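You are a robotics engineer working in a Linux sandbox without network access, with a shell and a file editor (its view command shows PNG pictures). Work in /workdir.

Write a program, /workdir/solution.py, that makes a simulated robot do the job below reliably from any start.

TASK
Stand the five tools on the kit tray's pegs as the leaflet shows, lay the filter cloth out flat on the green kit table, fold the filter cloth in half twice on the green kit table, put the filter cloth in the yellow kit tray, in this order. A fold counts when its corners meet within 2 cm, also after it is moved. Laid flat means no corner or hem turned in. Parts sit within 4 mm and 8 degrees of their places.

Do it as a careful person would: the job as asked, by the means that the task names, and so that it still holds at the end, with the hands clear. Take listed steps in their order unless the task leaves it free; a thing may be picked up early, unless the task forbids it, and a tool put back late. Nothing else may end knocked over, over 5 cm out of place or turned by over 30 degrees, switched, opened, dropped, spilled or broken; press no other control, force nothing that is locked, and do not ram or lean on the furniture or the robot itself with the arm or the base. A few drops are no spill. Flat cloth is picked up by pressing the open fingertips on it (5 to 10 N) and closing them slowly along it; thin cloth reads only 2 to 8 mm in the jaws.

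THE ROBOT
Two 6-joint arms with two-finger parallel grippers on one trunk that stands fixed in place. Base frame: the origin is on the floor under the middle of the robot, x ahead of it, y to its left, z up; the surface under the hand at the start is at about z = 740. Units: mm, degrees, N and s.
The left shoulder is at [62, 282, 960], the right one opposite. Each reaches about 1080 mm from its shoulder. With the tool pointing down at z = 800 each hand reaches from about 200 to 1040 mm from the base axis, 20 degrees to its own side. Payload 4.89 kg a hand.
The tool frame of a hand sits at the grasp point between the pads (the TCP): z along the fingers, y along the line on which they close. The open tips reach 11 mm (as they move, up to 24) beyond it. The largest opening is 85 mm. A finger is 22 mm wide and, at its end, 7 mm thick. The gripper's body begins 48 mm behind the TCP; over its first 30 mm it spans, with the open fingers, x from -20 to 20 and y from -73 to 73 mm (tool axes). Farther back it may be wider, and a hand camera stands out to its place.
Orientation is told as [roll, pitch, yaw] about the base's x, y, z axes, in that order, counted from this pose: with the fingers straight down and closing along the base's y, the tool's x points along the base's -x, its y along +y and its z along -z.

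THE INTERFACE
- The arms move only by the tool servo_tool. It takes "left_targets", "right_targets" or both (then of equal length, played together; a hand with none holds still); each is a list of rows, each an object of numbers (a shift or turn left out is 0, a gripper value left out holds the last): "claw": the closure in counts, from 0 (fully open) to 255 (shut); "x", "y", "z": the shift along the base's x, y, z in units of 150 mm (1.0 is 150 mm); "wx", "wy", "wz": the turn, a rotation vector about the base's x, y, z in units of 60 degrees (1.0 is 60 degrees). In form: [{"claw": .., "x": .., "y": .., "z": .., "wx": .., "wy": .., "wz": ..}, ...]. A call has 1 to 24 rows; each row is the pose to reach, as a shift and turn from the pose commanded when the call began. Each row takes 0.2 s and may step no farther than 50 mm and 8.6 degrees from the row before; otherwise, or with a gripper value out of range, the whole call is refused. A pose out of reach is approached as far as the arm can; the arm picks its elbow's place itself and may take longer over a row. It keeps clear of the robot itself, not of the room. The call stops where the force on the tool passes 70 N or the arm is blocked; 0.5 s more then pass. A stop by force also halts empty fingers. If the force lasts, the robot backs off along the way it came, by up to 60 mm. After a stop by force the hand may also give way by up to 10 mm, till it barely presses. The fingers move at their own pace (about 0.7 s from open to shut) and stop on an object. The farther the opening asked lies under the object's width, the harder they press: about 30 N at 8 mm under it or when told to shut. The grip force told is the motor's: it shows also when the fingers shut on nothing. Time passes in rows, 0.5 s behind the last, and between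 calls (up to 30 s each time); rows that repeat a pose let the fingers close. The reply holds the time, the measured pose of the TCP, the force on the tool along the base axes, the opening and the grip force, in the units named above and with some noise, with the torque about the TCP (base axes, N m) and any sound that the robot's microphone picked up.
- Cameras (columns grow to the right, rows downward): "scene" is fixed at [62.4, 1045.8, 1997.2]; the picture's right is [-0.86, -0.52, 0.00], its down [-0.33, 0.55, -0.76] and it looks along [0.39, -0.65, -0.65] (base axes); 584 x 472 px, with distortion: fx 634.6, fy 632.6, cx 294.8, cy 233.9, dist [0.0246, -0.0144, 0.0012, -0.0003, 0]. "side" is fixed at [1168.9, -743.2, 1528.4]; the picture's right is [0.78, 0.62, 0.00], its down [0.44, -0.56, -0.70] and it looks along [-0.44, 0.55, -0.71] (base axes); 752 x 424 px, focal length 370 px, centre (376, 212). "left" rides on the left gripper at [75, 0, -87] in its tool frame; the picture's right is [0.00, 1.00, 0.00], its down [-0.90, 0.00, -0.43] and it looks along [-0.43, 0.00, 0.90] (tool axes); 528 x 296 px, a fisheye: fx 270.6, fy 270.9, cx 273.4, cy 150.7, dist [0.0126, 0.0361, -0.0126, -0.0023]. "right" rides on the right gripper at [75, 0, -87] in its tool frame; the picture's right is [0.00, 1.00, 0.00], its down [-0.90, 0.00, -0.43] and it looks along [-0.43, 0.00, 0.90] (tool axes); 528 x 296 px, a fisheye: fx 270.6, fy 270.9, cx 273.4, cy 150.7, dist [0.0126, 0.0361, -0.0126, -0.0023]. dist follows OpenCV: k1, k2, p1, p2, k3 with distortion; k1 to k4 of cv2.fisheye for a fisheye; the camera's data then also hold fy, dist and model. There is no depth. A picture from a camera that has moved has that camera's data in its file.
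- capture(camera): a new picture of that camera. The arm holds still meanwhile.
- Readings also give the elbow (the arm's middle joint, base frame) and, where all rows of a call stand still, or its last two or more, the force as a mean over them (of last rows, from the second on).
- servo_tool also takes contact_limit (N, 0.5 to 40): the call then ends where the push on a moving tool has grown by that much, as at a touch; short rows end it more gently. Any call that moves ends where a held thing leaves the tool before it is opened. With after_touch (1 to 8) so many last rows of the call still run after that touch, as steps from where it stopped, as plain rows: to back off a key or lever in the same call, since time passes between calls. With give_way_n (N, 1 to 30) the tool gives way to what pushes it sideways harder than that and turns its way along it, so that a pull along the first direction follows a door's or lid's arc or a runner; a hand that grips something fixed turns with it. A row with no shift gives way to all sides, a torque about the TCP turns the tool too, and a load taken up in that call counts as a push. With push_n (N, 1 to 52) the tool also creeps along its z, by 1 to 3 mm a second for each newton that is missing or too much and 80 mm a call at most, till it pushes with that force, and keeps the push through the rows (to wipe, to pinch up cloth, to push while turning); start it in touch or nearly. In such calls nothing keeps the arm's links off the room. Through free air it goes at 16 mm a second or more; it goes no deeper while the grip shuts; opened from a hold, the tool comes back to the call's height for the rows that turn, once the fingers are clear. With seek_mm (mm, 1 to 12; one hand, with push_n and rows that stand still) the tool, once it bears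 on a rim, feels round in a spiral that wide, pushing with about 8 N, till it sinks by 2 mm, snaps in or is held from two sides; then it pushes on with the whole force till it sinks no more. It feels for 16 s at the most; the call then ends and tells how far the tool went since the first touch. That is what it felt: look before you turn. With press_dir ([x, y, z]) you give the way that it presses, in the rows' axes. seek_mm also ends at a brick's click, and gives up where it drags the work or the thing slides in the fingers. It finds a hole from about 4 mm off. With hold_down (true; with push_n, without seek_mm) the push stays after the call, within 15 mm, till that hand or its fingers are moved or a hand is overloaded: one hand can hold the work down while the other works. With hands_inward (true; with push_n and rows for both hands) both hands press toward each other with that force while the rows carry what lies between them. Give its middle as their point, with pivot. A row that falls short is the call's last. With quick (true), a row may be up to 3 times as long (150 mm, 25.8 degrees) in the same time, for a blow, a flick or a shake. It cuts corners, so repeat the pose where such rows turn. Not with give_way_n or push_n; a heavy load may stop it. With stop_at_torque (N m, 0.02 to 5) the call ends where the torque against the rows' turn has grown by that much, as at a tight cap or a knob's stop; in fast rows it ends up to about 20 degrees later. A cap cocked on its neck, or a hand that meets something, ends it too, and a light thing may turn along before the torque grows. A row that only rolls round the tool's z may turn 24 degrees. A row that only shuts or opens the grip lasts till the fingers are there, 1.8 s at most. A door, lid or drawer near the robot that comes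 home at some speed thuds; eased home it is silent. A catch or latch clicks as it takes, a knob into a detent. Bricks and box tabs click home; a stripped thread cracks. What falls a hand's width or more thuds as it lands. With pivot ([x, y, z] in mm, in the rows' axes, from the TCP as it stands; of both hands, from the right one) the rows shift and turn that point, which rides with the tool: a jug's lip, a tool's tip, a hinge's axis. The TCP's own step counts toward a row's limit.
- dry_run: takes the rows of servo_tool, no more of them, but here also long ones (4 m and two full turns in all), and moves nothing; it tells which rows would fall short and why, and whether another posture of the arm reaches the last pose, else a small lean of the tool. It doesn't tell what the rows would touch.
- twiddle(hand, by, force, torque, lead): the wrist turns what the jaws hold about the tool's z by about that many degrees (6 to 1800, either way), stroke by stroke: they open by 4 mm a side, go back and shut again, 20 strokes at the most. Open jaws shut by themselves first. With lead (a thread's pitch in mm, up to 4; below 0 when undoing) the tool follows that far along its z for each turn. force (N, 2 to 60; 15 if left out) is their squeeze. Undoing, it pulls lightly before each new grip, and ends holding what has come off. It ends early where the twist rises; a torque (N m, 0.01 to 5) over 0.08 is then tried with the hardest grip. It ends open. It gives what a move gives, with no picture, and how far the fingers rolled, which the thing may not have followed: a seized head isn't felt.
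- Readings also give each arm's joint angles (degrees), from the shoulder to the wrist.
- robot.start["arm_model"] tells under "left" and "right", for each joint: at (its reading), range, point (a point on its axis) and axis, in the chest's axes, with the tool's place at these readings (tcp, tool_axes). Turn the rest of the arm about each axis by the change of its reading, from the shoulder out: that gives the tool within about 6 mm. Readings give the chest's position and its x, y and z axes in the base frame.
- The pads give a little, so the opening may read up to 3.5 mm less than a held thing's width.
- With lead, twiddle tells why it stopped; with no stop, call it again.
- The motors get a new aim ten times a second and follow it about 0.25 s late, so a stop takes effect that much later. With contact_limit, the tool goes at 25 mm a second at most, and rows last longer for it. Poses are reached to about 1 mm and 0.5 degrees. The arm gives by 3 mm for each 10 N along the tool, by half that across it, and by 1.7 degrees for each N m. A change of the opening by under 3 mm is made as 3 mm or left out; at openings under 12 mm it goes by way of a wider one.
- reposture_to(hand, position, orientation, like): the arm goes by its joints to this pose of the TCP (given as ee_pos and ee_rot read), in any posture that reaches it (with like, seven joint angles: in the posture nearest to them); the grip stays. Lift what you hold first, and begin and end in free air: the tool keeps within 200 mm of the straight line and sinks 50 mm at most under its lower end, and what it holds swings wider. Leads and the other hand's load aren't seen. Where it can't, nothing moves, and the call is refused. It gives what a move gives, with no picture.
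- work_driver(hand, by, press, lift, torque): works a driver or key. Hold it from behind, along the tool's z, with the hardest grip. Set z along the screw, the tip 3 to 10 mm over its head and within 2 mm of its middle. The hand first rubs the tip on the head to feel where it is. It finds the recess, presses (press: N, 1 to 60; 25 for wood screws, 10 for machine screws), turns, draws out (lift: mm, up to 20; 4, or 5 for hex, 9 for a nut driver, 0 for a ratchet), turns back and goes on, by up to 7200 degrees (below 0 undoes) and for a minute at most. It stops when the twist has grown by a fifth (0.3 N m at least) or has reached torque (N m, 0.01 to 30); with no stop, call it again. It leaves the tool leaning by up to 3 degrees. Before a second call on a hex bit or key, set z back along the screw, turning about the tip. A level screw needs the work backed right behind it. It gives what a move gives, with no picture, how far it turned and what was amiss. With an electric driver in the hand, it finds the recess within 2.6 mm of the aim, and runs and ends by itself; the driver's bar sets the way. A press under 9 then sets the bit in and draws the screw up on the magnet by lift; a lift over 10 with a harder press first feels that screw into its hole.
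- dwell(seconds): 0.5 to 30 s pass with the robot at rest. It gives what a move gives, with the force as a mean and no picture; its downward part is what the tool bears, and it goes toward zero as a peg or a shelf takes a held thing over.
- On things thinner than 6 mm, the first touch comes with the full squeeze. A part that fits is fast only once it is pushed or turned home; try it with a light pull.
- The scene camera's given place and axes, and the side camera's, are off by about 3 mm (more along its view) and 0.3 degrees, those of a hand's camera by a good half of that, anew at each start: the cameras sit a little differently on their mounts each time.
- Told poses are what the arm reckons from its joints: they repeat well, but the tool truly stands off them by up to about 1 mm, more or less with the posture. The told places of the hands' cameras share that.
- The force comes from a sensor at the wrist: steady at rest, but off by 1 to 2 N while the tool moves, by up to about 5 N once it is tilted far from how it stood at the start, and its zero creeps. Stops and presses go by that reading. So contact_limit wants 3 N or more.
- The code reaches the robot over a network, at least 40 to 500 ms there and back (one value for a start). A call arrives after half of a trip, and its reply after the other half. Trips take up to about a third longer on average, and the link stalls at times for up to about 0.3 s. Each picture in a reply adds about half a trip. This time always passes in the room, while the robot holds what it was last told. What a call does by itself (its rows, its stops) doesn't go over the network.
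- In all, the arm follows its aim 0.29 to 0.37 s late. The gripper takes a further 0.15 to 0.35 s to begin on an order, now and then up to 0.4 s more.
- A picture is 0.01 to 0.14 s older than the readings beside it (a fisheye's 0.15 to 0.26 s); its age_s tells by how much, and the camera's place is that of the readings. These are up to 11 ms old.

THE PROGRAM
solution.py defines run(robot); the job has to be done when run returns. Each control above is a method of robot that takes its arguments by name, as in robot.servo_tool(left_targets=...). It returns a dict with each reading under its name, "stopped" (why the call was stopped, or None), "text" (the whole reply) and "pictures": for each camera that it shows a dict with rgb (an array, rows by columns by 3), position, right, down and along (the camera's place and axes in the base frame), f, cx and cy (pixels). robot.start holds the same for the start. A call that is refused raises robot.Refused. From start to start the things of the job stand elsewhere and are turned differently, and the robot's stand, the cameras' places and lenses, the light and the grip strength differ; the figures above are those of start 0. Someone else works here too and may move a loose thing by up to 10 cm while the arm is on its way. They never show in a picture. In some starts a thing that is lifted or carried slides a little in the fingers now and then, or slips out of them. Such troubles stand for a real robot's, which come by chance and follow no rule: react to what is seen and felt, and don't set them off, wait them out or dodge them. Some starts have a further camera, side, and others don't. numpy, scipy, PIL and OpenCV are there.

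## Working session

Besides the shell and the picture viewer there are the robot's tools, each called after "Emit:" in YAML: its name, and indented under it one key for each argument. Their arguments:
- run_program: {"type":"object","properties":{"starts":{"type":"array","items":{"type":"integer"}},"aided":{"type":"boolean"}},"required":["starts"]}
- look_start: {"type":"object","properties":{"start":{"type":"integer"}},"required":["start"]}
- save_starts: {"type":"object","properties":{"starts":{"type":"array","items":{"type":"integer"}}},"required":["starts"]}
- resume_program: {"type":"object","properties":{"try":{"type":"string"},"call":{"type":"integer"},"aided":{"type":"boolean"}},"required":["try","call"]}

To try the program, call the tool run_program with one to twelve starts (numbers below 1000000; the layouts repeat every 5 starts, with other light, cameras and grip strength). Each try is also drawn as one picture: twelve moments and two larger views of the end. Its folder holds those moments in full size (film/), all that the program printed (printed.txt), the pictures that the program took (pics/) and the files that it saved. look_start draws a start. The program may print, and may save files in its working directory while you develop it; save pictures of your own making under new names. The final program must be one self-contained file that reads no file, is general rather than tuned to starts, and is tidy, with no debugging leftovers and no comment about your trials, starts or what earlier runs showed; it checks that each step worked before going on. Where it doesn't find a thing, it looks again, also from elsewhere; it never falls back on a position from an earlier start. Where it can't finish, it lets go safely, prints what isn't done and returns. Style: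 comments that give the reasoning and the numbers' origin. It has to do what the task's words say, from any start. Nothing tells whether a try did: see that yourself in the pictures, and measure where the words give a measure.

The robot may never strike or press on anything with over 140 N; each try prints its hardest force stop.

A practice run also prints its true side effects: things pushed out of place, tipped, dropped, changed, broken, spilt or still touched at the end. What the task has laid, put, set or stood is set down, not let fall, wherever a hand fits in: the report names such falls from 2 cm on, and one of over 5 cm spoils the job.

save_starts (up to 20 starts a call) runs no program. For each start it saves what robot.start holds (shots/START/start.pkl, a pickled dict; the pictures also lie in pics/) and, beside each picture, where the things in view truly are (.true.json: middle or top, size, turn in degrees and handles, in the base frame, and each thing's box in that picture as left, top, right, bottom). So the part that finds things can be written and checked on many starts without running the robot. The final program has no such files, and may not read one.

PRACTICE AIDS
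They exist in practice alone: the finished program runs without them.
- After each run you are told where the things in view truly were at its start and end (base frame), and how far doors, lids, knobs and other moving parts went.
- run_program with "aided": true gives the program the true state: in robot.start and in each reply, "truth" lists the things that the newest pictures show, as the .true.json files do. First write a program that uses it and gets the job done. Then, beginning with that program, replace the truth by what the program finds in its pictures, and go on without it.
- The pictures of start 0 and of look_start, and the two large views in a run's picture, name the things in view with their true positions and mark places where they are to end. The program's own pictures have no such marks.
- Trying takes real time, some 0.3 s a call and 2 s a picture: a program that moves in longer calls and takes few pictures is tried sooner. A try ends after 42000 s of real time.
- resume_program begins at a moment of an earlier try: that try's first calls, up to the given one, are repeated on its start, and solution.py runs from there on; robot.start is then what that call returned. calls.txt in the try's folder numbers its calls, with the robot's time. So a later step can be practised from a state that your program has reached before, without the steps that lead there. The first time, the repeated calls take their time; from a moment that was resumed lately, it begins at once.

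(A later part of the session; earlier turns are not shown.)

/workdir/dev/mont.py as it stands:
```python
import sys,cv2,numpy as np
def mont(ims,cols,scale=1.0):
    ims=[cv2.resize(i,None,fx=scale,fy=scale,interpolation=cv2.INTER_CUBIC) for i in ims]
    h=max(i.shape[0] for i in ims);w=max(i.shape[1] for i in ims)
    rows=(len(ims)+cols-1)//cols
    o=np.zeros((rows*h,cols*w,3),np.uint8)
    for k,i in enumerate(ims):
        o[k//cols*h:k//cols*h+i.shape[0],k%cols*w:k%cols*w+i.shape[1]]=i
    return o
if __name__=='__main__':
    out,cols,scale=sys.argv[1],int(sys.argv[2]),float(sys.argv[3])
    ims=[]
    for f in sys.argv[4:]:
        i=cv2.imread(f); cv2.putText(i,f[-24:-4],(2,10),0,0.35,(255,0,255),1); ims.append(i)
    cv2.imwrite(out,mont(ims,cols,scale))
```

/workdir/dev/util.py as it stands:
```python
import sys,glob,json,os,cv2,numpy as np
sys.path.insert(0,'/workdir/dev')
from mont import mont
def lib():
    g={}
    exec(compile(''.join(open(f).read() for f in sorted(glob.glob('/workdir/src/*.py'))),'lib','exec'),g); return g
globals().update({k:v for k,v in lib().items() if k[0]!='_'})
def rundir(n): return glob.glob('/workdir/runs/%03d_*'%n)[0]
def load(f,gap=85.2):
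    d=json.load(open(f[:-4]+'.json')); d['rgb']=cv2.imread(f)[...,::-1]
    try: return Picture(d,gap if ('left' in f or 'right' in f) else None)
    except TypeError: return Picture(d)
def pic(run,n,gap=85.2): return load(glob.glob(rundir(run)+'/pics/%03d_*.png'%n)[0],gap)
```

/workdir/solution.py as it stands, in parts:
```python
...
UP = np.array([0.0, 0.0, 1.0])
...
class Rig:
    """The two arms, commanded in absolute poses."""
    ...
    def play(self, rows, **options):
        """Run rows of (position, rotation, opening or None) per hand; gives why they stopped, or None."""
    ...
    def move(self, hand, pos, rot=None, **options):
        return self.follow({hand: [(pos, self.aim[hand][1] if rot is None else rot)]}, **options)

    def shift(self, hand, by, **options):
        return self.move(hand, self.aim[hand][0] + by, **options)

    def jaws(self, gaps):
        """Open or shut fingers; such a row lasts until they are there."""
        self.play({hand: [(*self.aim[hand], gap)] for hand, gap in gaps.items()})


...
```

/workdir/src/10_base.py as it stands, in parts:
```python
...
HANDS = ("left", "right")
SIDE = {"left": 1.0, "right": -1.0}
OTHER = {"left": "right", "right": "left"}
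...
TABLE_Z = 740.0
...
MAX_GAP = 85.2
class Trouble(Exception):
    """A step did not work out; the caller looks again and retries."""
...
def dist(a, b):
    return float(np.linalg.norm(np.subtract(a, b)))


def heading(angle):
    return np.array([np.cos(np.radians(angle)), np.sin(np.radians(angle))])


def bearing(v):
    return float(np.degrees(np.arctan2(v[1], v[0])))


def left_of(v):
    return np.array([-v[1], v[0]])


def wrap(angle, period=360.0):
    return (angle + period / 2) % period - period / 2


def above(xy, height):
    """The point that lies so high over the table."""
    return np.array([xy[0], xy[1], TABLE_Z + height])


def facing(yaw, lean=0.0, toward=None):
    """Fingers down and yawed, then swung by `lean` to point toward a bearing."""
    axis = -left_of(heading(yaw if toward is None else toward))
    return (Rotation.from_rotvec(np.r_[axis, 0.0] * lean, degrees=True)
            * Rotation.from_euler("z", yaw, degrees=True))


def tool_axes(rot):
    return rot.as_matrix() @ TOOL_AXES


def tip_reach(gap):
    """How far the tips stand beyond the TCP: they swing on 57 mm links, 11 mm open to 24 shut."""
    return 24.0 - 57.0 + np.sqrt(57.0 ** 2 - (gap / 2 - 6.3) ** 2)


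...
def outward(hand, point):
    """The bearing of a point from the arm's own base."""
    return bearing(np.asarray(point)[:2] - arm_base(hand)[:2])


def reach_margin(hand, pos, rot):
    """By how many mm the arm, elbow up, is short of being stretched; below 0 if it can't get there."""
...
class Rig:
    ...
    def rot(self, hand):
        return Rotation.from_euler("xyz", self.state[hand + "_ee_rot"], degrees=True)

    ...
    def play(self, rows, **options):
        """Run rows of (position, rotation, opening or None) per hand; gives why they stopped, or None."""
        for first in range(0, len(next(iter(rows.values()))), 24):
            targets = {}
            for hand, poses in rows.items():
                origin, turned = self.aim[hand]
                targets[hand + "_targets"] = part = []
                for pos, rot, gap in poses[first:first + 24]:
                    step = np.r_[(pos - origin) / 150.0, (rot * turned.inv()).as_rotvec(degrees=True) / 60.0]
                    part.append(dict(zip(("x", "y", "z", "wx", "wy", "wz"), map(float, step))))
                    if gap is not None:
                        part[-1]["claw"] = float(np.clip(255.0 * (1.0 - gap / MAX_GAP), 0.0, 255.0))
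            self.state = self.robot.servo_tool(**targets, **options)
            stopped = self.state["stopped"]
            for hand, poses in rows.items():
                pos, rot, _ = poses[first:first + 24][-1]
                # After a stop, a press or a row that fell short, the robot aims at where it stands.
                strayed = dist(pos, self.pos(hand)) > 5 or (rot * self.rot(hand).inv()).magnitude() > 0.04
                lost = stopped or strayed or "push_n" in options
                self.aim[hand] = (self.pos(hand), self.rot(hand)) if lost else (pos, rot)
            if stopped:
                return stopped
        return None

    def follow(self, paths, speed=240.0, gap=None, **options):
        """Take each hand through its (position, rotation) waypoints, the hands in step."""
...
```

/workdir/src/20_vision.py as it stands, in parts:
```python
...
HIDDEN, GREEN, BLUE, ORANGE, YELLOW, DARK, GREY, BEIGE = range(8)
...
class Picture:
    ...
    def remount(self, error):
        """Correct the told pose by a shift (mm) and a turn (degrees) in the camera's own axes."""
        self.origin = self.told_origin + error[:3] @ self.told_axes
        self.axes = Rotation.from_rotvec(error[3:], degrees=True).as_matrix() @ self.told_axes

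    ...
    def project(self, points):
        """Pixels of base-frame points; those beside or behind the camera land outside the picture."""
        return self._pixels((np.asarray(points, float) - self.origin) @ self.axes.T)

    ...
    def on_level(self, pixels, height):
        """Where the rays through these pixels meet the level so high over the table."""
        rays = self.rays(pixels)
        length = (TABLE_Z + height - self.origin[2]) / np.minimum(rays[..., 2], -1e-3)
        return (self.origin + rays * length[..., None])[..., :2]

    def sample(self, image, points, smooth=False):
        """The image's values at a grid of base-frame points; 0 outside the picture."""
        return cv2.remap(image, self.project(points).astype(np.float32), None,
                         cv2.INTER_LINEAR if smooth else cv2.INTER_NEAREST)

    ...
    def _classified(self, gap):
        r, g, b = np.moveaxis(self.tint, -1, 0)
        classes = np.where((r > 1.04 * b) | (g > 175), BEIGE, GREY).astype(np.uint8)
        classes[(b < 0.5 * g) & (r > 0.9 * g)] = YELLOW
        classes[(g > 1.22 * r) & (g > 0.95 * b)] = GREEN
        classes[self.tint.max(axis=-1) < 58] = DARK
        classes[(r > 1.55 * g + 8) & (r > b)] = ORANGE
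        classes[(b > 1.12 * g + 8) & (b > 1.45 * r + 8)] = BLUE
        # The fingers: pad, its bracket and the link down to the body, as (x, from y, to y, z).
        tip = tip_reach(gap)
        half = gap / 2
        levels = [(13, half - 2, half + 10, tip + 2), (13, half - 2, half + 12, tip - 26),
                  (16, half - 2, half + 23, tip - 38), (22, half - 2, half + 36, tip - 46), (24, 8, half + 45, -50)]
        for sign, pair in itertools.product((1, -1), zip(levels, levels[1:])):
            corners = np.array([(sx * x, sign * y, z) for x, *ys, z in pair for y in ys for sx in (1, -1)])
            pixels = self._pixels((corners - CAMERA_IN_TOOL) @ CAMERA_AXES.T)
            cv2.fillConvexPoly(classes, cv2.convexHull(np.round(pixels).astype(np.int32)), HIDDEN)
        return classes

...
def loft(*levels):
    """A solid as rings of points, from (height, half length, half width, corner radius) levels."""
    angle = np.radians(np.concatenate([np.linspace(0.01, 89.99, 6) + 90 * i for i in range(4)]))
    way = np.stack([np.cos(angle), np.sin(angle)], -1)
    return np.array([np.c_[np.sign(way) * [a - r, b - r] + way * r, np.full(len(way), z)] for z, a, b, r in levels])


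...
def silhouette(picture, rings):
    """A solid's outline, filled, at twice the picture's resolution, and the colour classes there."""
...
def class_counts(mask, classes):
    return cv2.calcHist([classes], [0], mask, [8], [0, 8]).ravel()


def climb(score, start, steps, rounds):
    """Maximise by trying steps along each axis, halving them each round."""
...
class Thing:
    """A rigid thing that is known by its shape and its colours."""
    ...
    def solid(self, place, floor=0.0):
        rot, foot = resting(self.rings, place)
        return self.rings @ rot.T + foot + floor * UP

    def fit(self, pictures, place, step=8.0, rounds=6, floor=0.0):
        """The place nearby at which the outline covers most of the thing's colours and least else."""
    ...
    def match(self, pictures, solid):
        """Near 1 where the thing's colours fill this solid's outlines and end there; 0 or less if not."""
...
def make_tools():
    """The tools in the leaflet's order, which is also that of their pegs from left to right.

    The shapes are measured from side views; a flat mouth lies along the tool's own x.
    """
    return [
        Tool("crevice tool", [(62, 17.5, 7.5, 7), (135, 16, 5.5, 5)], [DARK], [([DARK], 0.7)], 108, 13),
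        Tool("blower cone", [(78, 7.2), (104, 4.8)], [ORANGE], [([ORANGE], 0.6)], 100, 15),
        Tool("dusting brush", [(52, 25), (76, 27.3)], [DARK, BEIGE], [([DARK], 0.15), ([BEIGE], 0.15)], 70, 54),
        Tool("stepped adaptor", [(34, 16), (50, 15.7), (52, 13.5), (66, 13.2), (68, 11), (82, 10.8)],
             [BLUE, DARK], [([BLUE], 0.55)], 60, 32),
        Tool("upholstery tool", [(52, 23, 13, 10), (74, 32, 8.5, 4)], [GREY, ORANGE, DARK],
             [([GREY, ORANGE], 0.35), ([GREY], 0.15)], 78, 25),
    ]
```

View /workdir/tmp/a.png

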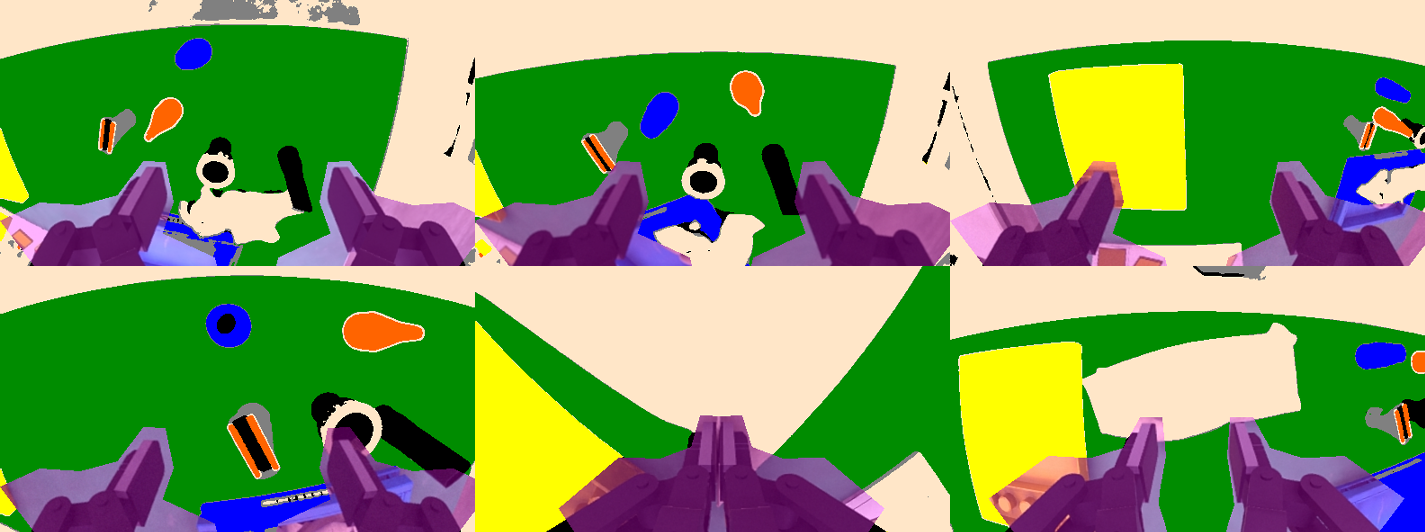

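```bash
cd /workdir; python3 - <<'E'
s=open('src/20_vision.py').read()
s=s.replace('''[(13, half - 2, half + 10, tip + 2), (13, half - 2, half + 12, tip - 26),
                  (16, half - 2, half + 23, tip - 38), (22, half - 2, half + 36, tip - 46), (24, 8, half + 45, -50)]''','''[(13, half - 2.5, half + 10.5, tip + 2), (14, half - 2.5, half + 18, tip - 18),
                  (15, half - 2.5, half + 22, tip - 38), (20, half - 2, half + 33, tip - 47), (20, 8, half / 2 + 50, -52)]''')
open('src/20_vision.py','w').write(s)
s=open('src/10_base.py').read()
s=s.replace('''                strayed = dist(pos, self.pos(hand)) > 5 or (rot * self.rot(hand).inv()).magnitude() > 0.04
                lost = stopped or strayed or "push_n" in options
                self.aim[hand] = (self.pos(hand), self.rot(hand)) if lost else (pos, rot)
''','''                miss = dist(pos, self.pos(hand)) + 60 * (rot * self.rot(hand).inv()).magnitude()
                lost = self.state["stopped"] or miss > 6 or "push_n" in options
                self.aim[hand] = (self.pos(hand), self.rot(hand)) if lost else (pos, rot)
                if miss > 15 and "push_n" not in options:
                    stopped = stopped or f"the {hand} hand fell short"
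''')
open('src/10_base.py','w').write(s)
E
cat > src/30_world.py <<'E'

# --------------------------------------------------------------------------
# The bench: what stands where, and how the hands get about without touching it.
# --------------------------------------------------------------------------
# The tray's own x points from the cloth's compartment to the pegs; measured from close pictures.
PEGS = np.array([(110.0, y) for y in (97.7, 53.4, -0.3, -53.7, -99.6)])
PEG_TOP, TRAY_FLOOR, TRAY_WALL = 25.5, 4.0, 30.0
COMPARTMENT = np.array([-43.0, 0.0])
# Places from which the hands look over the table (TCP x, y, height), nearest first.
LOOKOUTS = [{"left": (730, 200, 290), "right": (730, -420, 290)},
            {"left": (770, 380, 270), "right": (700, -90, 270)},
            {"left": (690, 40, 250), "right": (770, -560, 270)}]
PARKED = {"left": (600, 420, 250), "right": (600, -520, 250)}
# All of the table top that the arms can reach, as a grid.
GRID_STEP = 6.0
GRID = np.stack(np.meshgrid(np.arange(480, 1200, GRID_STEP), np.arange(-860, 660, GRID_STEP), indexing="ij"), -1)


def level(points, height):
    """Points of the table top, raised to a height."""
    points = np.asarray(points, float)
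    return np.concatenate([points, np.full(points.shape[:-1] + (1,), TABLE_Z + height)], -1)


def from_frame(place, points):
    ahead = heading(place[2])
    return np.asarray(place[:2]) + np.asarray(points) @ np.array([ahead, left_of(ahead)])


def box_distance(place, half, points):
    """Distance of points from a rectangle on the table; negative inside it."""
    ahead = heading(place[2])
    beyond = np.abs((points - np.asarray(place[:2])) @ np.array([ahead, left_of(ahead)]).T) - half
    return np.linalg.norm(np.maximum(beyond, 0.0), axis=-1) + np.minimum(beyond.max(axis=-1), 0.0)


def hand_spheres(pos, rot, gap):
    """Centres and radii of spheres that stand for fingers, links, body, camera and wrist."""
    tip, half = tip_reach(gap), gap / 2
    finger = [(6, half + 3.5, tip - 4, 5), (6, half + 6, tip - 22, 8), (4, half + 12, tip - 42, 14),
              (0, half / 2 + 36, -48, 18), (0, 42, -72, 22)]
    parts = np.array([(sx * x, sy * y, z, r) for x, y, z, r in finger for sx in (1, -1) for sy in (1, -1)]
                     + [(0, 0, -70, 22), (0, 0, -115, 40), (0, 0, -170, 45), (0, 0, -242, 60), (82, 0, -101, 26)])
    return pos + parts[:, :3] @ tool_axes(rot).T, parts[:, 3]


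def clearance(obstacles, centres, radii):
    """The least distance between spheres and upright boxes (place, half size, height)."""
    least = 1000.0
    for place, half, height in obstacles:
        aside = box_distance(place, half, centres[:, :2])
        over = centres[:, 2] - TABLE_Z - height
        apart = np.hypot(np.maximum(aside, 0), np.maximum(over, 0)) + np.minimum(np.maximum(aside, over), 0)
        least = min(least, float((apart - radii).min()))
    return least


def find_peg(picture, guess, reach=9.0):
    """The middle of the peg top near a guess, or None.  The top is a bright disc, 27 mm wide."""
    span = np.arange(-reach - 20, reach + 20.1, 0.5)
    patch = np.asarray(guess) + np.stack(np.meshgrid(span, span, indexing="ij"), -1)
    light = picture.sample(np.ascontiguousarray(picture.tint[..., 1]), level(patch, PEG_TOP), smooth=True)
    yellow = picture.sample(picture.classes, level(patch, PEG_TOP)) == YELLOW
    radius = np.hypot(*np.meshgrid(*[np.arange(-18, 18.1, 0.5)] * 2))
    disc, ring = radius < 13, (radius > 15) & (radius < 18)
    contrast = cv2.filter2D(np.log(light + 20), -1, disc / disc.sum() - ring / ring.sum())
    contrast[cv2.filter2D(yellow.astype(np.float32), -1, (radius < 15) / (radius < 15).sum()) < 0.97] = 0
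    contrast[np.linalg.norm(patch - guess, axis=-1) > reach] = 0
    peak = np.unravel_index(contrast.argmax(), contrast.shape)
    if contrast[peak] < 0.1:
        return None
    # Along each ray the top ends where it first gets a tenth darker; a circle is fitted to these ends.
    ways = np.array([heading(a) for a in range(0, 360, 6)])
    radii = np.arange(8, 19, 0.2)
    rays = ndimage.map_coordinates(light, np.moveaxis(peak + 2 * ways[:, None] * radii[:, None], -1, 0), order=1)
    darker = rays < 0.9 * np.median(rays[:, :8])
    ends = (ways * radii[darker.argmax(axis=1)][:, None])[darker.any(axis=1)]
    if len(ends) < 30:
        return None
    circle = optimize.least_squares(lambda c: np.linalg.norm(ends - c[:2], axis=1) - c[2], [0, 0, 13.5],
                                    loss="soft_l1", f_scale=0.5)
    good = 11.5 < circle.x[2] < 16 and np.median(np.abs(circle.fun)) < 0.8
    return patch[peak] + circle.x[:2] if good else None


class Bench:
    """What is known of the table and the things on it."""

    def __init__(self, rig):
        self.rig = rig
        self.tools = make_tools()
        self.tray = Thing("kit tray", loft((0, 157, 127, 2), (TRAY_WALL, 157, 127, 2)), [YELLOW], [([YELLOW], 0.3)])
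        self.bin = Thing("cloth bin", loft((0, 110, 135, 2), (45, 110, 135, 2)), [BLUE], [([BLUE], 0.2)])
        # The cloth and the tools may cover part of these two, which says nothing against a place.
        for box in (self.tray, self.bin):
            box.weights = np.where(box.weights == -0.5, 0.0, box.weights)
        self.front = None
        self.top = None
        self.bare = None

    # ---- getting about ----

    def obstacles(self, but=None):
        boxes = []
        for thing in [self.tray, self.bin, *self.tools]:
            if thing is but or thing.place is None:
                continue
            if len(thing.place) == 3:
                boxes.append((thing.place, thing.half, thing.height + TRAY_FLOOR * (thing in self.tools)))
            else:
                middle = from_frame(thing.place, [thing.height / 2, 0])
                boxes.append((np.r_[middle, thing.place[2]], np.array([thing.height / 2, thing.half[0]]), 56.0))
        return boxes

    def room(self, points, but=None):
        """How far points of the table top are from the nearest thing."""
        return np.min([box_distance(place, half, np.asarray(points)) for place, half, _ in self.obstacles(but)], axis=0)

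    def route(self, hand, pos, rot, lowest=0.0):
        """Waypoints to a pose: up, across at the lowest height that clears everything, and down."""
        start, turned = self.rig.aim[hand]
        pos = np.asarray(pos, float)
        middle = (start + pos) / 2
        # The wrist must not roll through its end stop, which lies opposite the arm's own bearing.
        rolls = [wrap(bearing(tool_axes(r)[:, 1]) - 90 - outward(hand, p) - 10 * SIDE[hand])
                 for p, r in ((start, turned), (pos, rot))]
        if abs(rolls[0] - rolls[1]) > 150:
            halfway = facing(outward(hand, middle) + 10 * SIDE[hand] + np.mean(rolls))
        else:
            halfway = Rotation.from_rotvec((rot * turned.inv()).as_rotvec() / 2) * turned
        obstacles, gap = self.obstacles(), self.rig.gap(hand)
        for height in np.arange(max(lowest, 70.0), max(lowest, 190.0) + 1, 20.0):
            way = [(above(p, max(p[2] - TABLE_Z, height)), r) for p, r in ((start, turned), (middle, halfway), (pos, rot))]
            passed = [(p + (q - p) * t, Rotation.from_rotvec((s * r.inv()).as_rotvec() * t) * r)
                      for (p, r), (q, s) in zip(way, way[1:]) for t in np.linspace(0, 1, 8)]
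            if all(clearance(obstacles, *hand_spheres(p, r, gap)) > 14 for p, r in passed):
                break
        return [(p, self._within_reach(hand, p, r)) for p, r in way] + [(pos, rot)]

    @staticmethod
    def _within_reach(hand, pos, rot):
        axis = np.r_[-left_of(heading(outward(hand, pos))), 0.0]
        leaning = (Rotation.from_rotvec(axis * lean, degrees=True) * rot for lean in range(0, 60, 2))
        return next((r for r in leaning if reach_margin(hand, pos, r) > 4), rot)

    def travel(self, goals, gap=None, lowest=0.0):
        """Take empty hands to poses."""
        goals = {hand: goal for hand, goal in goals.items()
                 if dist(goal[0], self.rig.aim[hand][0]) > 0.3 or (goal[1] * self.rig.aim[hand][1].inv()).magnitude() > 0.01}
        if goals:
            stopped = self.rig.follow({hand: self.route(hand, *goal, lowest) for hand, goal in goals.items()}, gap=gap)
            if stopped:
                raise Trouble(stopped)

    def travel_alone(self, hand, pos, rot, gap=MAX_GAP, lowest=0.0):
        """Take one hand to a pose and the other out of its way."""
        other = OTHER[hand]
        park = {other: (above(PARKED[other], PARKED[other][2]), facing(0))}
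        if dist(self.rig.aim[other][0][:2], pos[:2]) < 300 and dist(self.rig.aim[hand][0][:2], pos[:2]) < 250:
            self.travel(park, gap)
        self.travel({hand: (pos, rot), **park}, gap, lowest)

    # ---- finding things ----

    def look_over(self, count):
        """Pictures of the table from so many lookouts per hand."""
        pictures = []
        for spots in LOOKOUTS[:count]:
            self.travel({hand: (above(spot, spot[2]), facing(0, -10)) for hand, spot in spots.items()}, MAX_GAP, 190)
            pictures += [self.rig.picture(hand) for hand in HANDS]
        return pictures

    def survey(self, count=2):
        """Find the table's outline, the tray, the bin and the tools afresh."""
        pictures = self.look_over(count)
        seen = np.array([picture.sample(picture.classes, level(GRID, 0)) for picture in pictures])
        self.bare = ndimage.binary_opening((seen == GREEN).any(axis=0), iterations=2)
        labels, _ = ndimage.label(self.bare)
        cells = np.argwhere(labels == 1 + np.bincount(labels.ravel(), minlength=2)[1:].argmax())
        if len(cells) < 2000:
            raise Trouble("the green table is not in sight")
        hull = cv2.convexHull(cells[:, ::-1].astype(np.int32))
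        self.top = cv2.fillConvexPoly(np.zeros(labels.shape, np.uint8), hull, 1) > 0
        # The green mat ends 4 mm short of the table's rim, and on average half a cell before its first cell.
        middle = np.abs(GRID[0, :, 1] + 100) < 300
        self.front = float(np.mean(GRID[self.top.argmax(axis=0)[middle], 0, 0])) - 4 - GRID_STEP / 2
        for box in (self.tray, self.bin):
            self.find_box(box, pictures)
        for tool in self.tools:
            tool.place = None
        for tool in self.tools:
            tool.place = self.find_tool(tool, pictures)
        return pictures

    def find_box(self, box, pictures):
        seen = np.array([picture.sample(picture.classes, level(GRID, box.height)) for picture in pictures])
        labels, count = ndimage.label(ndimage.binary_closing(
            np.isin(seen, box.colours).any(axis=0) & (seen != GREEN).all(axis=0) & self.top, iterations=3))
        cells = GRID[labels == 1 + np.bincount(labels.ravel(), minlength=2)[1:].argmax()]
        if count == 0 or len(cells) < 300:
            box.place = None
            return
        middle, _, yaw = cv2.minAreaRect(cells.astype(np.float32))
        # The lens bends long edges, so the box's top is matched on the grid and not by its outline.
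        nearest = sorted(range(len(pictures)), key=lambda i: dist(pictures[i].origin[:2], middle))[:2]
        near = np.linalg.norm(GRID - middle, axis=-1) < 300
        points, votes = GRID[near], box.weights[seen[nearest]].sum(axis=0)[near]

        def score(place):
            return np.clip(0.5 - box_distance(place, box.half, points) / GRID_STEP, 0, 1) @ votes
        place = max((climb(score, [*middle, yaw + turn], [16, 16, 8], 6) for turn in (0, 90)), key=score)
        box.place = np.r_[place[:2], wrap(place[2], 180)]

    def candidates(self, tool, pictures, heights):
        """Patches of the table over which, at these heights, the pictures show only the tool's colours."""
        seen = np.array([picture.sample(picture.classes, level(GRID, h)) for picture in pictures for h in heights])
        fitting = np.isin(seen, tool.colours).sum(axis=0)
        likely = (fitting >= 0.74 * (seen != HIDDEN).sum(axis=0)) & np.isin(seen, tool.marks[0][0]).any(axis=0) & self.top
        if BLUE in tool.colours and self.bin.place is not None:
            likely &= box_distance(self.bin.place, self.bin.half, GRID) > 12
        labels, count = ndimage.label(likely)
        patches = [GRID[labels == i + 1] for i in range(count)]
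        return sorted((cells for cells in patches if 2 <= len(cells) <= 400), key=len, reverse=True)[:5]

    def floor(self, xy):
        """The height of what a thing stands on there."""
        for box, height in ((self.tray, TRAY_FLOOR), (self.bin, 8.0)):
            if box.place is not None and box_distance(box.place, box.half, np.asarray(xy[:2])) < 0:
                return height
        return 0.0

    def find_tool(self, tool, pictures):
        """The place, standing or fallen, that explains the pictures best; None if none does."""
        def tried(guess, rounds):
            floor = self.floor(guess)
            views = sorted((p for p in pictures if p.sample(p.classes, level([[guess[:2]]], 20))[0, 0] != HIDDEN),
                           key=lambda p: dist(p.origin, above(guess, 0)))[:2]
            place = tool.fit(views, guess, rounds=rounds, floor=floor)
            return tool.match(views, tool.solid(place, floor)), place

        found = [tried([*cells.mean(axis=0), yaw], 3)
                 for cells in self.candidates(tool, pictures, tool.height * np.array([0.15, 0.45, 0.75]))
                 for yaw in ((0,) if tool.round else (0, 90))]
        quality, place = max(found, key=lambda item: item[0], default=(0.0, None))
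        if quality < 0.8:
            for cells in self.candidates(tool, pictures, [18.0]):
                middle = cells.mean(axis=0)
                lengthwise = bearing(np.linalg.svd(cells - middle, full_matrices=False)[2][0])
                for turn in (0, 90, 180, 270) if len(cells) > 25 else ():
                    foot = middle - 0.45 * tool.height * heading(lengthwise + turn)
                    worth, fallen = tried([*foot, lengthwise + turn, 90, 90], 3)
                    found.append((worth - 0.05, fallen))
            quality, place = max(found, key=lambda item: item[0], default=(0.0, None))
        return tried(place, 6)[1] if quality > 0.5 else None

    def gauge_tray(self):
        """Place the tray by its pegs, seen with the wrist at three rolls.

        The camera's mounting error turns with the wrist and the pegs don't, so both come out.
        """
        if self.tray.place is None:
            raise Trouble("the kit tray is not in sight")
        height = 190 if any(self.on_peg(tool) for tool in self.tools) else 120
        for flip in (0, 180):
            place = self.tray.place + [0, 0, flip]
            sights = []
            for roll in (-90, 0, 90):
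                pos = above(from_frame(place, PEGS[2]) + 25 * heading(self.tray.place[2] + roll), height)
                self.travel_alone("right", pos, self._within_reach("right", pos, facing(self.tray.place[2] + roll)))
                picture = self.rig.picture("right")
                for peg in PEGS:
                    found = find_peg(picture, from_frame(place, peg), 14.0)
                    if found is not None:
                        sights.append((picture, picture.project(above(found, PEG_TOP)), peg))
            if len(sights) >= 6:
                break
        else:
            raise Trouble("the pegs are not in sight")

        def misfit(unknown):
            errors = [unknown[3:6] / 2.0, unknown[6:] / 0.2]
            for picture, pixel, peg in sights:
                picture.remount(unknown[3:])
                errors.append((picture.on_level(pixel, PEG_TOP) - from_frame(unknown[:3], peg)) / 0.4)
            return np.concatenate(errors)
        solved = optimize.least_squares(misfit, np.r_[place, np.zeros(6)], loss="soft_l1").x
        self.tray.place, self.rig.mount_error["right"] = solved[:3], solved[3:]

    def peg(self, tool):
        return from_frame(self.tray.place, PEGS[self.tools.index(tool)])

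    def on_peg(self, tool):
        return tool.place is not None and len(tool.place) == 3 and dist(tool.place[:2], self.peg(tool)) < 12

E
cat > dev/t_find.py <<'E'
from util import *
import time
for s in range(0,20):
    P=[load(f'shots/{s}/pics/000_{c}.png') for c in('left','right')]
    T={t['name']:t for f in glob.glob(f'shots/{s}/pics/*.true.json') for t in json.load(open(f))['things']}
    b=Bench(None); b.look_over=lambda c:P
    t=time.time(); b.survey()
    print(s,round(time.time()-t,1),round(b.front),None if b.tray.place is None else b.tray.place.round(),None if b.bin.place is None else b.bin.place.round(),[None if t.place is None else (round(dist(t.place[:2],T[t.name]['centre'][:2])),len(t.place))+(() if t.round else (round(wrap(t.place[2]-T[t.name]['yaw'],90)),)) for t in b.tools])
for n in (2,5,25):
    p=pic(3,n); print([np.round(find_peg(p,from_frame([805,-425,0],g))-from_frame([805,-425,0],g),1).tolist() for g in PEGS])
E
python3 dev/t_find.py
```

```text
0 1.1 599 [ 796. -420.    0.] [929. 244.   8.] [(4, 3, 18), (1, 3), (1, 3), (1, 3), (1, 3, -4)]
1 1.2 599 [ 802. -426.    0.] [935. 221.   4.] [(1, 3, -21), (2, 3), (0, 3), (3, 3), (2, 3, 2)]
2 0.8 599 [ 796. -426.    0.] None [(6, 3, -28), (5, 3), (5, 3), (3, 3), (6, 3, -1)]
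3 0.7 599 [ 790. -414.    0.] [918. 197. -90.] [(3, 3, 27), (2, 3), (2, 3), (3, 3), (3, 3, -3)]
4 1.0 599 [ 790. -420.    0.] None [(1, 3, -12), (1, 3), (2, 3), (1, 3), (4, 3, 6)]
5 1.6 599 [ 790. -414.    0.] [919. 246.  11.] [(106, 5, -18), (2, 3), (3, 3), (2, 3), (2, 3, -3)]
6 0.6 599 [ 792. -412.    4.] [942. 222.   4.] [(4, 3, -14), (3, 3), (3, 3), (3, 3), (4, 3, -4)]
7 0.7 599 [ 796. -414.    0.] [958. 143.  23.] [(1, 3, -20), (1, 3), (1, 3), (1, 3), (1, 3, 2)]
8 0.9 599 [ 790. -420.    0.] [900. 191.  82.] [(1, 3, 14), (1, 3), (1, 3), (15, 3), (87, 5, 23)]
9 1.5 599 [ 796. -424.    0.] None [(2, 3, -16), (2, 3), (2, 3), (2, 3), (2, 3, -1)]
10 0.9 594 [ 796. -420.    0.] [936. 250.   5.] [(2, 3, 21), (1, 3), (2, 3), (2, 3), (1, 3, 8)]
11 0.8 599 [ 790. -414.    0.] [944. 224.   8.] [(2, 3, -14), (1, 3), (3, 3), (2, 3), (4, 3, -4)]
12 0.9 599 [ 796. -414.    0.] None [(1, 3, -14), (2, 3), (2, 3), (1, 3), (2, 3, -3)]
13 1.1 599 [ 796. -414.    0.] [894. 185.  76.] [(2, 3, 4), (2, 3), (1, 3), None, (1, 3, 0)]
14 0.9 593 [ 790. -420.    0.] None [(151, 3, 16), (4, 3), (3, 3), (5, 3), (7, 3, 0)]
15 0.9 599 [ 802. -414.    0.] [945. 250.   9.] [(3, 3, 21), (3, 3), (3, 3), (2, 3), (3, 3, 4)]
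16 1.0 599 [ 792. -415.    2.] [909. 218.   2.] [(21, 5, -19), (2, 3), (2, 3), (2, 3), None]
17 0.7 599 [ 790. -420.    0.] [954. 185. -66.] [(2, 3, -20), (2, 3), (2, 3), (3, 3), (2, 3, 1)]
18 1.1 599 [ 790. -420.    0.] [873. 183. -26.] [(2, 3, 17), (3, 3), (2, 3), None, (7, 3, -13)]
19 1.0 599 [ 802. -420.    0.] None [(3, 3, -14), (2, 3), (24, 5), (2, 3), (2, 3, -8)]
[[-0.5, -0.4], [-1.1, -0.4], [-1.4, -0.2], [-1.3, -0.0], [-0.9, 0.3]]
[[0.5, -1.5], [0.5, -0.5], [0.8, -0.2], [0.4, -0.6], [0.5, -0.2]]
[[1.2, 0.3], [1.2, 0.7], [0.9, 0.6], [1.0, -0.5], [0.8, -0.5]]
```

```bash
cd /workdir; python3 - <<'E'
s=open('src/30_world.py').read()
a=s.index('    def find_box'); b=s.index('    def candidates')
s=s[:a]+'''    def find_box(self, box, pictures):
        """A box covers the cells at which no picture shows the table, neither at its foot nor at its rim."""
        seen = np.array([p.sample(p.classes, level(GRID, h)) for p in pictures for h in (0.0, box.height)])
        table = (seen == GREEN).any(axis=0) | ~self.top
        coloured = np.isin(seen, box.colours).any(axis=0) & ~table
        labels, _ = ndimage.label(ndimage.binary_closing(coloured, iterations=2))
        cells = GRID[labels == 1 + np.bincount(labels.ravel(), minlength=2)[1:].argmax()]
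        box.place = None
        if len(cells) < 300:
            return
        middle, _, yaw = cv2.minAreaRect(cells.astype(np.float32))
        near = np.linalg.norm(GRID - middle, axis=-1) < 300
        points, votes = GRID[near], (1.0 * coloured - table)[near]

        def score(place):
            return np.clip(0.5 - box_distance(place, box.half, points) / GRID_STEP, 0, 1) @ votes
        place = max((climb(score, [*middle, yaw + turn], [16, 16, 8], 6) for turn in (0, 90)), key=score)
        box.place = np.r_[place[:2], wrap(place[2], 180)]

'''+s[b:]
a=s.index('        # The cloth and the tools may cover'); b=s.index('        self.front = None')
s=s[:a]+s[b:]
open('src/30_world.py','w').write(s)
E
cat > src/40_tools.py <<'E'

# --------------------------------------------------------------------------
# The tools.  Only the right hand reaches the pegs, so the left one sets
# down within its reach those that stand too far to the left.
# --------------------------------------------------------------------------
# Above the 1 to 2 N by which the force reading is off in motion.
TOUCH = 5.0


class ToolWork:
    def __init__(self, bench):
        self.bench = bench
        self.rig = bench.rig

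    def wanted_yaw(self, tool):
        """The leaflet's view from above has the crevice tool's slot along the row, the upholstery tool's across."""
        return self.bench.tray.place[2] + (0.0 if tool.name == "upholstery tool" else 90.0)

    def grip_for(self, hand, tool):
        """The best upright grip on a standing tool and the room around it; None if out of reach.

        A flat tool is taken by its faces, which sets its yaw exactly.
        """
        pos = above(tool.place, tool.grip_height + self.bench.floor(tool.place))
        wanted = self.wanted_yaw(tool)
        if tool.round:
            liked = wanted if hand == "right" else 0.0
            yaws = liked + np.arange(-120, 61, 15)
        else:
            # The left hand takes it with the camera on its own side; half a turn of the hand changes nothing else.
            liked = wanted - 180 if hand == "left" and wanted > 45 else wanted
            yaws = [liked + wrap(tool.place[2] - liked, 180)]
        others = self.bench.obstacles(but=tool)
        grips = [(min(clearance(others, *hand_spheres(pos, facing(yaw), tool.grip_width + 26)), 14.0), yaw)
                 for yaw in yaws if reach_margin(hand, pos + 70 * UP, facing(yaw)) > 6]
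        return max(grips, key=lambda grip: grip[0] - 0.02 * abs(grip[1] - liked), default=None)

    def free_spot(self, tool):
        """A bare place on the table that both hands reach."""
        spots = np.array([(x, y) for x in range(680, 800, 20) for y in range(-180, 61, 20)], float)
        spots = np.array([s for s in spots if all(reach_margin(h, above(s, 200), facing(0)) > 15 for h in HANDS)])
        return spots[np.argmax(np.minimum(self.bench.room(spots, but=tool), 130) - 0.05 * np.linalg.norm(spots - (720, -110), axis=1))]

    def holds(self, hand, tool):
        return abs(self.rig.gap(hand) - tool.grip_width) < 0.5 * tool.grip_width

    def pick(self, hand, tool):
        """Take a standing tool; gives its foot's place in the hand's frame."""
        rig, bench = self.rig, self.bench
        floor = bench.floor(tool.place)
        for _ in range(3):
            grip = self.grip_for(hand, tool)
            if grip is None:
                raise Trouble(f"the {tool.name} is out of the {hand} hand's reach")
            # From just over the tool it is seen once more, as it may have been moved meanwhile.
            bench.travel_alone(hand, above(tool.place, floor + tool.height + 32), facing(grip[1]))
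            views = [rig.picture(hand)]
            place = tool.fit(views, tool.place, floor=floor)
            if tool.match(views, tool.solid(place, floor)) < 0.5:
                raise Trouble(f"the {tool.name} is no longer where it was")
            moved, tool.place = dist(place[:2], tool.place[:2]), place
            if moved < 10:
                break
        if not tool.round:
            grip = self.grip_for(hand, tool) or grip
        opening = min(tool.grip_width + 26, MAX_GAP)
        rig.move(hand, above(tool.place, floor + tool.height + 30), facing(grip[1]), gap=opening)
        if rig.move(hand, above(tool.place, floor + tool.grip_height), contact_limit=TOUCH):
            raise Trouble(f"the fingers touched something on the way down to the {tool.name}")
        rig.jaws({hand: 0.0})
        if not self.holds(hand, tool):
            raise Trouble(f"the fingers missed the {tool.name}")
        rig.shift(hand, 25 * UP + (PEG_TOP * UP if bench.on_peg(tool) else 0), speed=100)
        return self.foot_in_hand(hand, tool, rig.picture(hand))

    def foot_in_hand(self, hand, tool, picture, guess=(0.0, 0.0, 0.0)):
        """How a held tool sits in the fingers: its foot's shift along the tool's x and z, and its swing."""
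        if not self.holds(hand, tool):
            raise Trouble(f"the {tool.name} has left the {hand} hand")
        pos, axes = self.rig.pos(hand), tool_axes(self.rig.rot(hand))

        def solid(seat):
            rings = tool.rings @ Rotation.from_euler("y", seat[2], degrees=True).as_matrix().T
            return pos + (rings * [1, 1, -1] + [seat[0], 0, tool.grip_height + seat[1]]) @ axes.T
        seat = climb(lambda s: class_counts(*silhouette(picture, solid(s))) @ tool.weights, guess, [4, 4, 4], 5)
        if tool.match([picture], solid(seat)) < 0.3:
            raise Trouble(f"the {tool.name} is not seen in the {hand} hand")
        return seat

    def carry(self, hand, tool, spots, yaw, lowest):
        """Take the held tool over some spots, with its foot as low as clears everything."""
        rig = self.rig
        start, turned = rig.aim[hand]
        obstacles = self.bench.obstacles(but=tool)
        for foot in np.arange(lowest, 171.0, 15.0):
            way = [(above(start, foot + tool.grip_height), turned)]
            way += [(above(spot, foot + tool.grip_height), facing(yaw)) for spot in spots]
            least = 1000.0
            for (p, r), (q, s) in zip(way, way[1:]):
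                for t in np.linspace(0, 1, 2 + int(dist(p, q) / 20)):
                    pos = p + (q - p) * t
                    rot = Rotation.from_rotvec((s * r.inv()).as_rotvec() * t) * r
                    load = pos - np.outer(tool.grip_height - np.array([16.0, 60.0]), UP)
                    least = min(least, clearance(obstacles, load, np.array([24.0, tool.half[0]])),
                                clearance(obstacles, *hand_spheres(pos, rot, rig.gap(hand))))
            if least > 8:
                break
        stopped = rig.follow({hand: [(p, self.bench._within_reach(hand, p, r)) for p, r in way]}, speed=200)
        if stopped or not self.holds(hand, tool):
            raise Trouble(stopped or f"the {tool.name} has left the {hand} hand")

    def let_go(self, hand, tool):
        """Open by a little only, as neighbours may stand close, and rise clear of the tool."""
        self.rig.jaws({hand: min(self.rig.gap(hand) + 14, MAX_GAP)})
        self.rig.shift(hand, (tool.height - tool.grip_height + 45) * UP, speed=150)

    def set_down(self, hand, tool, spot, yaw):
        self.carry(hand, tool, [spot], yaw, 25.0)
        self.rig.move(hand, above(spot, tool.grip_height + 22))
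        self.rig.move(hand, above(spot, tool.grip_height - 8), speed=25, contact_limit=TOUCH)
        self.let_go(hand, tool)
        tool.place = np.r_[spot, yaw]

    def pass_over(self, tool):
        self.pick("left", tool)
        yaw = self.rig.state["left_ee_rot"][2]
        self.set_down("left", tool, self.free_spot(tool), yaw + (0 if tool.round else wrap(self.wanted_yaw(tool) - yaw, 180)))

    def put_on_peg(self, tool):
        rig, bench = self.rig, self.bench
        taken = self.pick("right", tool)
        yaw, peg = self.wanted_yaw(tool), bench.peg(tool)
        ahead = heading(bench.tray.place[2])
        # With the peg off to one side of the fingers, one picture shows both it and the held tool.
        spots = [peg - 75 * ahead] if tool.name != "upholstery tool" else [peg - 90 * ahead - 60 * left_of(ahead),
                                                                           peg - 65 * left_of(ahead)]
        spots[-1] = spots[-1] + 25 * heading(yaw)
        self.carry("right", tool, [from_frame(bench.tray.place, (20, 150))] + spots, yaw, 52.0)
        picture = rig.picture("right")
        seat = self.foot_in_hand("right", tool, picture, taken)
        found = find_peg(picture, peg)
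        print(tool.name, "seat", taken, seat, "peg", None if found is None else found - peg)  # DBG
        if found is None or dist(found, peg) > 4:
            raise Trouble("the peg is no longer where it was")
        rot = facing(yaw)
        rig.follow({"right": [(above(peg, rig.aim["right"][0][2] - TABLE_Z), rot), (above(peg, tool.grip_height + PEG_TOP + 12), rot)]}, speed=150)
        rig.move("right", above(peg, tool.grip_height - 4), speed=25, contact_limit=TOUCH)
        if rig.pos("right")[2] - TABLE_Z - tool.grip_height > TRAY_FLOOR + 8:
            rig.play({"right": [(*rig.aim["right"], None)] * 3}, push_n=10, seek_mm=6)
        else:
            rig.play({"right": [(*rig.aim["right"], None)] * 3}, push_n=10)
        if rig.pos("right")[2] - TABLE_Z - tool.grip_height > TRAY_FLOOR + 3:
            raise Trouble(f"the {tool.name} does not go onto its peg")
        self.let_go("right", tool)
        tool.place = np.r_[peg, yaw]

E
cat > dev/dbg.py <<'E'

import time, pickle
T0=time.time()
class Spy:
    def __init__(s,r): s.r=r; s.start=r.start; s.Refused=r.Refused; s.log=open('log.txt','w',buffering=1); s.last=r.start; s.meta=[]; s.rig=None; s.n=0
    def where(s):
        import sys
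        f=sys._getframe(2); n=[]
        while f and f.f_code.co_name!='run':
            if f.f_code.co_name not in('play','follow','move','shift','picture','<listcomp>','travel','travel_alone'): n.append(f.f_code.co_name)
            if isinstance(f.f_locals.get('self'),Rig): s.rig=f.f_locals['self']
            f=f.f_back
        return '<'.join(n[:2])
    def servo_tool(s,**k):
        r=s.last=s.r.servo_tool(**k); s.n+=1
        t=' '.join('%s %s %s F%s g%.1f'%(h[0].upper(),np.round(np.subtract(r[h+'_ee_pos'],[0,0,740]),1).tolist(),np.round(r[h+'_ee_rot']).astype(int).tolist(),np.round(r[h+'_contact_force']).astype(int).tolist(),r[h+'_finger_gap']) for h in HANDS if h+'_targets' in k).replace(', ',',')
        extra=[l[:150] for l in r['text'].split('\n') if not l.startswith(('left_','right_','chest','time_s','left joints','right joints'))]
        print(s.n,'t%.0f/%d'%(r['time_s'],time.time()-T0),s.where(),t,*extra,file=s.log)
        return r
    def capture(s,camera):
        r=s.r.capture(camera=camera); s.n+=1; w=s.where()
        tr=r.get('truth'); tr=tr['things'] if isinstance(tr,dict) else tr
        s.truth=tr; c=[t for t in tr or [] if t['name']=='filter cloth']
        s.meta.append(dict(n=s.n,cam=camera,where=w,gap=s.last.get(camera+'_finger_gap'),truth=tr,state={k:v for k,v in s.last.items() if k.endswith(('ee_pos','ee_rot','gap','time_s'))},mount=s.rig.mount_error.get(camera) if s.rig else None))
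        pickle.dump(s.meta,open('meta.pkl','wb'))
        print(s.n,'PIC',len(s.meta)-1,camera,w,*([str((np.array(c[0]['own_corners'])-[0,0,740]).astype(int).tolist()).replace(' ',''),c[0]['lies_open'],c[0]['top_z']-740] if c and SHOWCLOTH else []),file=s.log)
        return r
    def __getattr__(s,n): return getattr(s.r,n)
SHOWCLOTH=True
_print=print
SPY=None
def print(*a,**k):
    if 'file' in k or SPY is None: return _print(*a,**k)
    _print('#',*a,file=SPY.log)
def spy(robot):
    global SPY
    np.set_printoptions(precision=1,suppress=True,linewidth=200)
    SPY=Spy(robot); return SPY
def cloth(c='side'):
    SPY.capture(camera=c)
    for t in SPY.truth or []:
        if t['name']=='filter cloth': return np.array(t['own_corners'])
E
cat > dev/mk.sh <<'E'
#!/bin/bash
# usage: dev/mk.sh < main   -> solution.py = src + dbg + main
cd /workdir; cat src/*.py dev/dbg.py - > solution.py; python3 -m py_compile solution.py; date
E
chmod +x dev/mk.sh; dev/mk.sh <<'E'
SHOWCLOTH=False
def run(robot):
    rig=Rig(spy(robot)); b=Bench(rig); w=ToolWork(b)
    b.survey(); print(b.front,b.tray.place,b.bin.place,[t.place for t in b.tools])
    b.gauge_tray(); print(b.tray.place,rig.mount_error['right'])
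    for t in b.tools[:1]:
        if w.grip_for('right',t) is None: w.pass_over(t)
        w.put_on_peg(t)
    rig.picture('right')
E
```

```text
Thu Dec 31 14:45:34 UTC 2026
```

Emit:
run_program:
  starts: [1,2,4]
  aided: true

```text
start 1: the program crashed; ended at 18 s after 12 calls; force stops 0; side effects: none; picture: runs/008_start1/film.png
truly, at the start (base frame, mm): crevice tool middle [787.0, 369.0, 807.0], turned -104.0 degrees; blower cone middle [739.0, 152.0, 792.0], turned -63.0 degrees; dusting brush middle [762.0, 249.0, 778.0], turned -91.0 degrees; stepped adaptor middle [670.0, 136.0, 781.0], turned -77.0 degrees; upholstery tool middle [758.0, 64.0, 777.0], turned -94.0 degrees; filter cloth middle [931.0, 262.0, 774.0], its own corners [[874.0, 213.0, 749.0], [950.0, 145.0, 749.0], [971.0, 297.0, 805.0], [887.0, 375.0, 766.0]], 22% lying open; green kit table top [965.0, -100.0, 740.0], turned -90.0 degrees; yellow kit tray top [762.0, -425.0, 744.0], turned -90.0 degrees; kit tray middle [805.0, -425.0, 755.0], turned -90.0 degrees
truly, at the end (base frame, mm): crevice tool middle [787.0, 369.0, 807.0], turned -104.0 degrees; blower cone middle [739.0, 152.0, 792.0], turned -63.0 degrees; dusting brush middle [762.0, 249.0, 778.0], turned -91.0 degrees; stepped adaptor middle [670.0, 136.0, 781.0], turned -77.0 degrees; upholstery tool middle [758.0, 64.0, 777.0], turned -94.0 degrees; filter cloth middle [931.0, 262.0, 774.0], its own corners [[874.0, 213.0, 749.0], [950.0, 145.0, 749.0], [971.0, 297.0, 805.0], [887.0, 375.0, 766.0]], 22% lying open; green kit table top [965.0, -100.0, 740.0], turned -90.0 degrees; yellow kit tray top [762.0, -425.0, 744.0], turned -90.0 degrees; kit tray middle [805.0, -425.0,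 755.0], turned -90.0 degrees; tool kit leaflet middle [1220.0, -358.0, 873.0], turned -88.0 degrees
Traceback (most recent call last):
  File "solution.py", line 905, in run
    if w.grip_for('right',t) is None: w.pass_over(t)
       ~~~~~~~~~~^^^^^^^^^^^
  File "solution.py", line 724, in grip_for
    pos = above(tool.place, tool.grip_height + self.bench.floor(tool.place))
                                               ~~~~~~~~~~~~~~~~^^^^^^^^^^^^
  File "solution.py", line 634, in floor
    if box.place is not None and box_distance(box.place, box.half, np.asarray(xy[:2])) < 0:
                                                                              ~~^^^^
TypeError: 'NoneType' object is not subscriptable

start 2: the program crashed; ended at 19 s after 12 calls; force stops 0; side effects: none; picture: runs/008_start2/film.png
truly, at the start (base frame, mm): crevice tool middle [762.0, 348.0, 807.0], turned -93.0 degrees; blower cone middle [653.0, 300.0, 792.0], turned -72.0 degrees; dusting brush middle [761.0, 243.0, 778.0], turned -100.0 degrees; stepped adaptor middle [681.0, 186.0, 781.0], turned -104.0 degrees; upholstery tool middle [722.0, 104.0, 777.0], turned -66.0 degrees; filter cloth middle [941.0, 236.0, 777.0], its own corners [[895.0, 232.0, 764.0], [898.0, 140.0, 768.0], [1014.0, 299.0, 787.0], [921.0, 351.0, 744.0]], 18% lying open; green kit table top [965.0, -100.0, 740.0], turned -90.0 degrees; yellow kit tray top [762.0, -425.0, 744.0], turned -90.0 degrees; kit tray middle [805.0, -425.0, 755.0], turned -90.0 degrees
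truly, at the end (base frame, mm): crevice tool middle [762.0, 348.0, 807.0], turned -93.0 degrees; blower cone middle [653.0, 300.0, 792.0], turned -72.0 degrees; dusting brush middle [761.0, 243.0, 778.0], turned -100.0 degrees; stepped adaptor middle [681.0, 186.0, 781.0], turned -104.0 degrees; upholstery tool middle [722.0, 104.0, 777.0], turned -66.0 degrees; filter cloth middle [941.0, 236.0, 777.0], its own corners [[895.0, 232.0, 764.0], [898.0, 140.0, 768.0], [1014.0, 299.0, 787.0], [921.0, 351.0, 744.0]], 18% lying open; green kit table top [965.0, -100.0, 740.0], turned -90.0 degrees; yellow kit tray top [762.0, -425.0, 744.0], turned -90.0 degrees; kit tray middle [805.0, -425.0, 755.0], turned -90.0 degrees; tool kit leaflet middle [1157.0, -430.0, 873.0], turned -106.0 degrees
Traceback (most recent call last):
  File "solution.py", line 905, in run
    if w.grip_for('right',t) is None: w.pass_over(t)
                                      ~~~~~~~~~~~^^^
  File "solution.py", line 825, in pass_over
    self.pick("left", tool)
    ~~~~~~~~~^^^^^^^^^^^^^^
  File "solution.py", line 754, in pick
    raise Trouble(f"the {tool.name} is out of the {hand} hand's reach")
<run_path>.Trouble: the crevice tool is out of the left hand's reach

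start 4: the program crashed; ended at 64 s after 32 calls; force stops 0; side effects: none; picture: runs/008_start4/film.png
truly, at the start (base frame, mm): crevice tool middle [817.0, 353.0, 807.0], turned -112.0 degrees; blower cone middle [734.0, 161.0, 792.0], turned -83.0 degrees; dusting brush middle [802.0, 238.0, 778.0], turned -73.0 degrees; stepped adaptor middle [644.0, 212.0, 781.0], turned -99.0 degrees; upholstery tool middle [746.0, 78.0, 777.0], turned -112.0 degrees; filter cloth middle [935.0, 259.0, 762.0], its own corners [[880.0, 209.0, 741.0], [946.0, 144.0, 741.0], [991.0, 259.0, 791.0], [870.0, 377.0, 748.0]], 20% lying open; green kit table top [965.0, -100.0, 740.0], turned -90.0 degrees; yellow kit tray top [762.0, -425.0, 744.0], turned -90.0 degrees
truly, at the end (base frame, mm): crevice tool middle [874.0, -137.0, 754.0], turned -92.0 degrees; blower cone middle [734.0, 161.0, 792.0], turned -83.0 degrees; dusting brush middle [802.0, 238.0, 778.0], turned -73.0 degrees; stepped adaptor middle [644.0, 212.0, 781.0], turned -99.0 degrees; upholstery tool middle [746.0, 78.0, 777.0], turned -112.0 degrees; filter cloth middle [935.0, 259.0, 762.0], its own corners [[880.0, 209.0, 741.0], [946.0, 144.0, 741.0], [991.0, 259.0, 791.0], [870.0, 377.0, 748.0]], 20% lying open; green kit table top [965.0, -100.0, 740.0], turned -90.0 degrees; yellow kit tray top [762.0, -425.0, 744.0], turned -90.0 degrees; kit tray middle [805.0, -425.0, 755.0], turned -90.0 degrees; tool kit leaflet middle [1173.0, -359.0, 873.0], turned -108.0 degrees
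Traceback (most recent call last):
  File "solution.py", line 906, in run
    w.put_on_peg(t)
    ~~~~~~~~~~~~^^^
  File "solution.py", line 838, in put_on_peg
    self.carry("right", tool, [from_frame(bench.tray.place, (20, 150))] + spots, yaw, 52.0)
    ~~~~~~~~~~^^^^^^^^^^^^^^^^^^^^^^^^^^^^^^^^^^^^^^^^^^^^^^^^^^^^^^^^^^^^^^^^^^^^^^^^^^^^^
  File "solution.py", line 810, in carry
    raise Trouble(stopped or f"the {tool.name} has left the {hand} hand")
<run_path>.Trouble: stopped in row 7 (right hand): the held thing left the tool; the commanded pose is now the measured one
```

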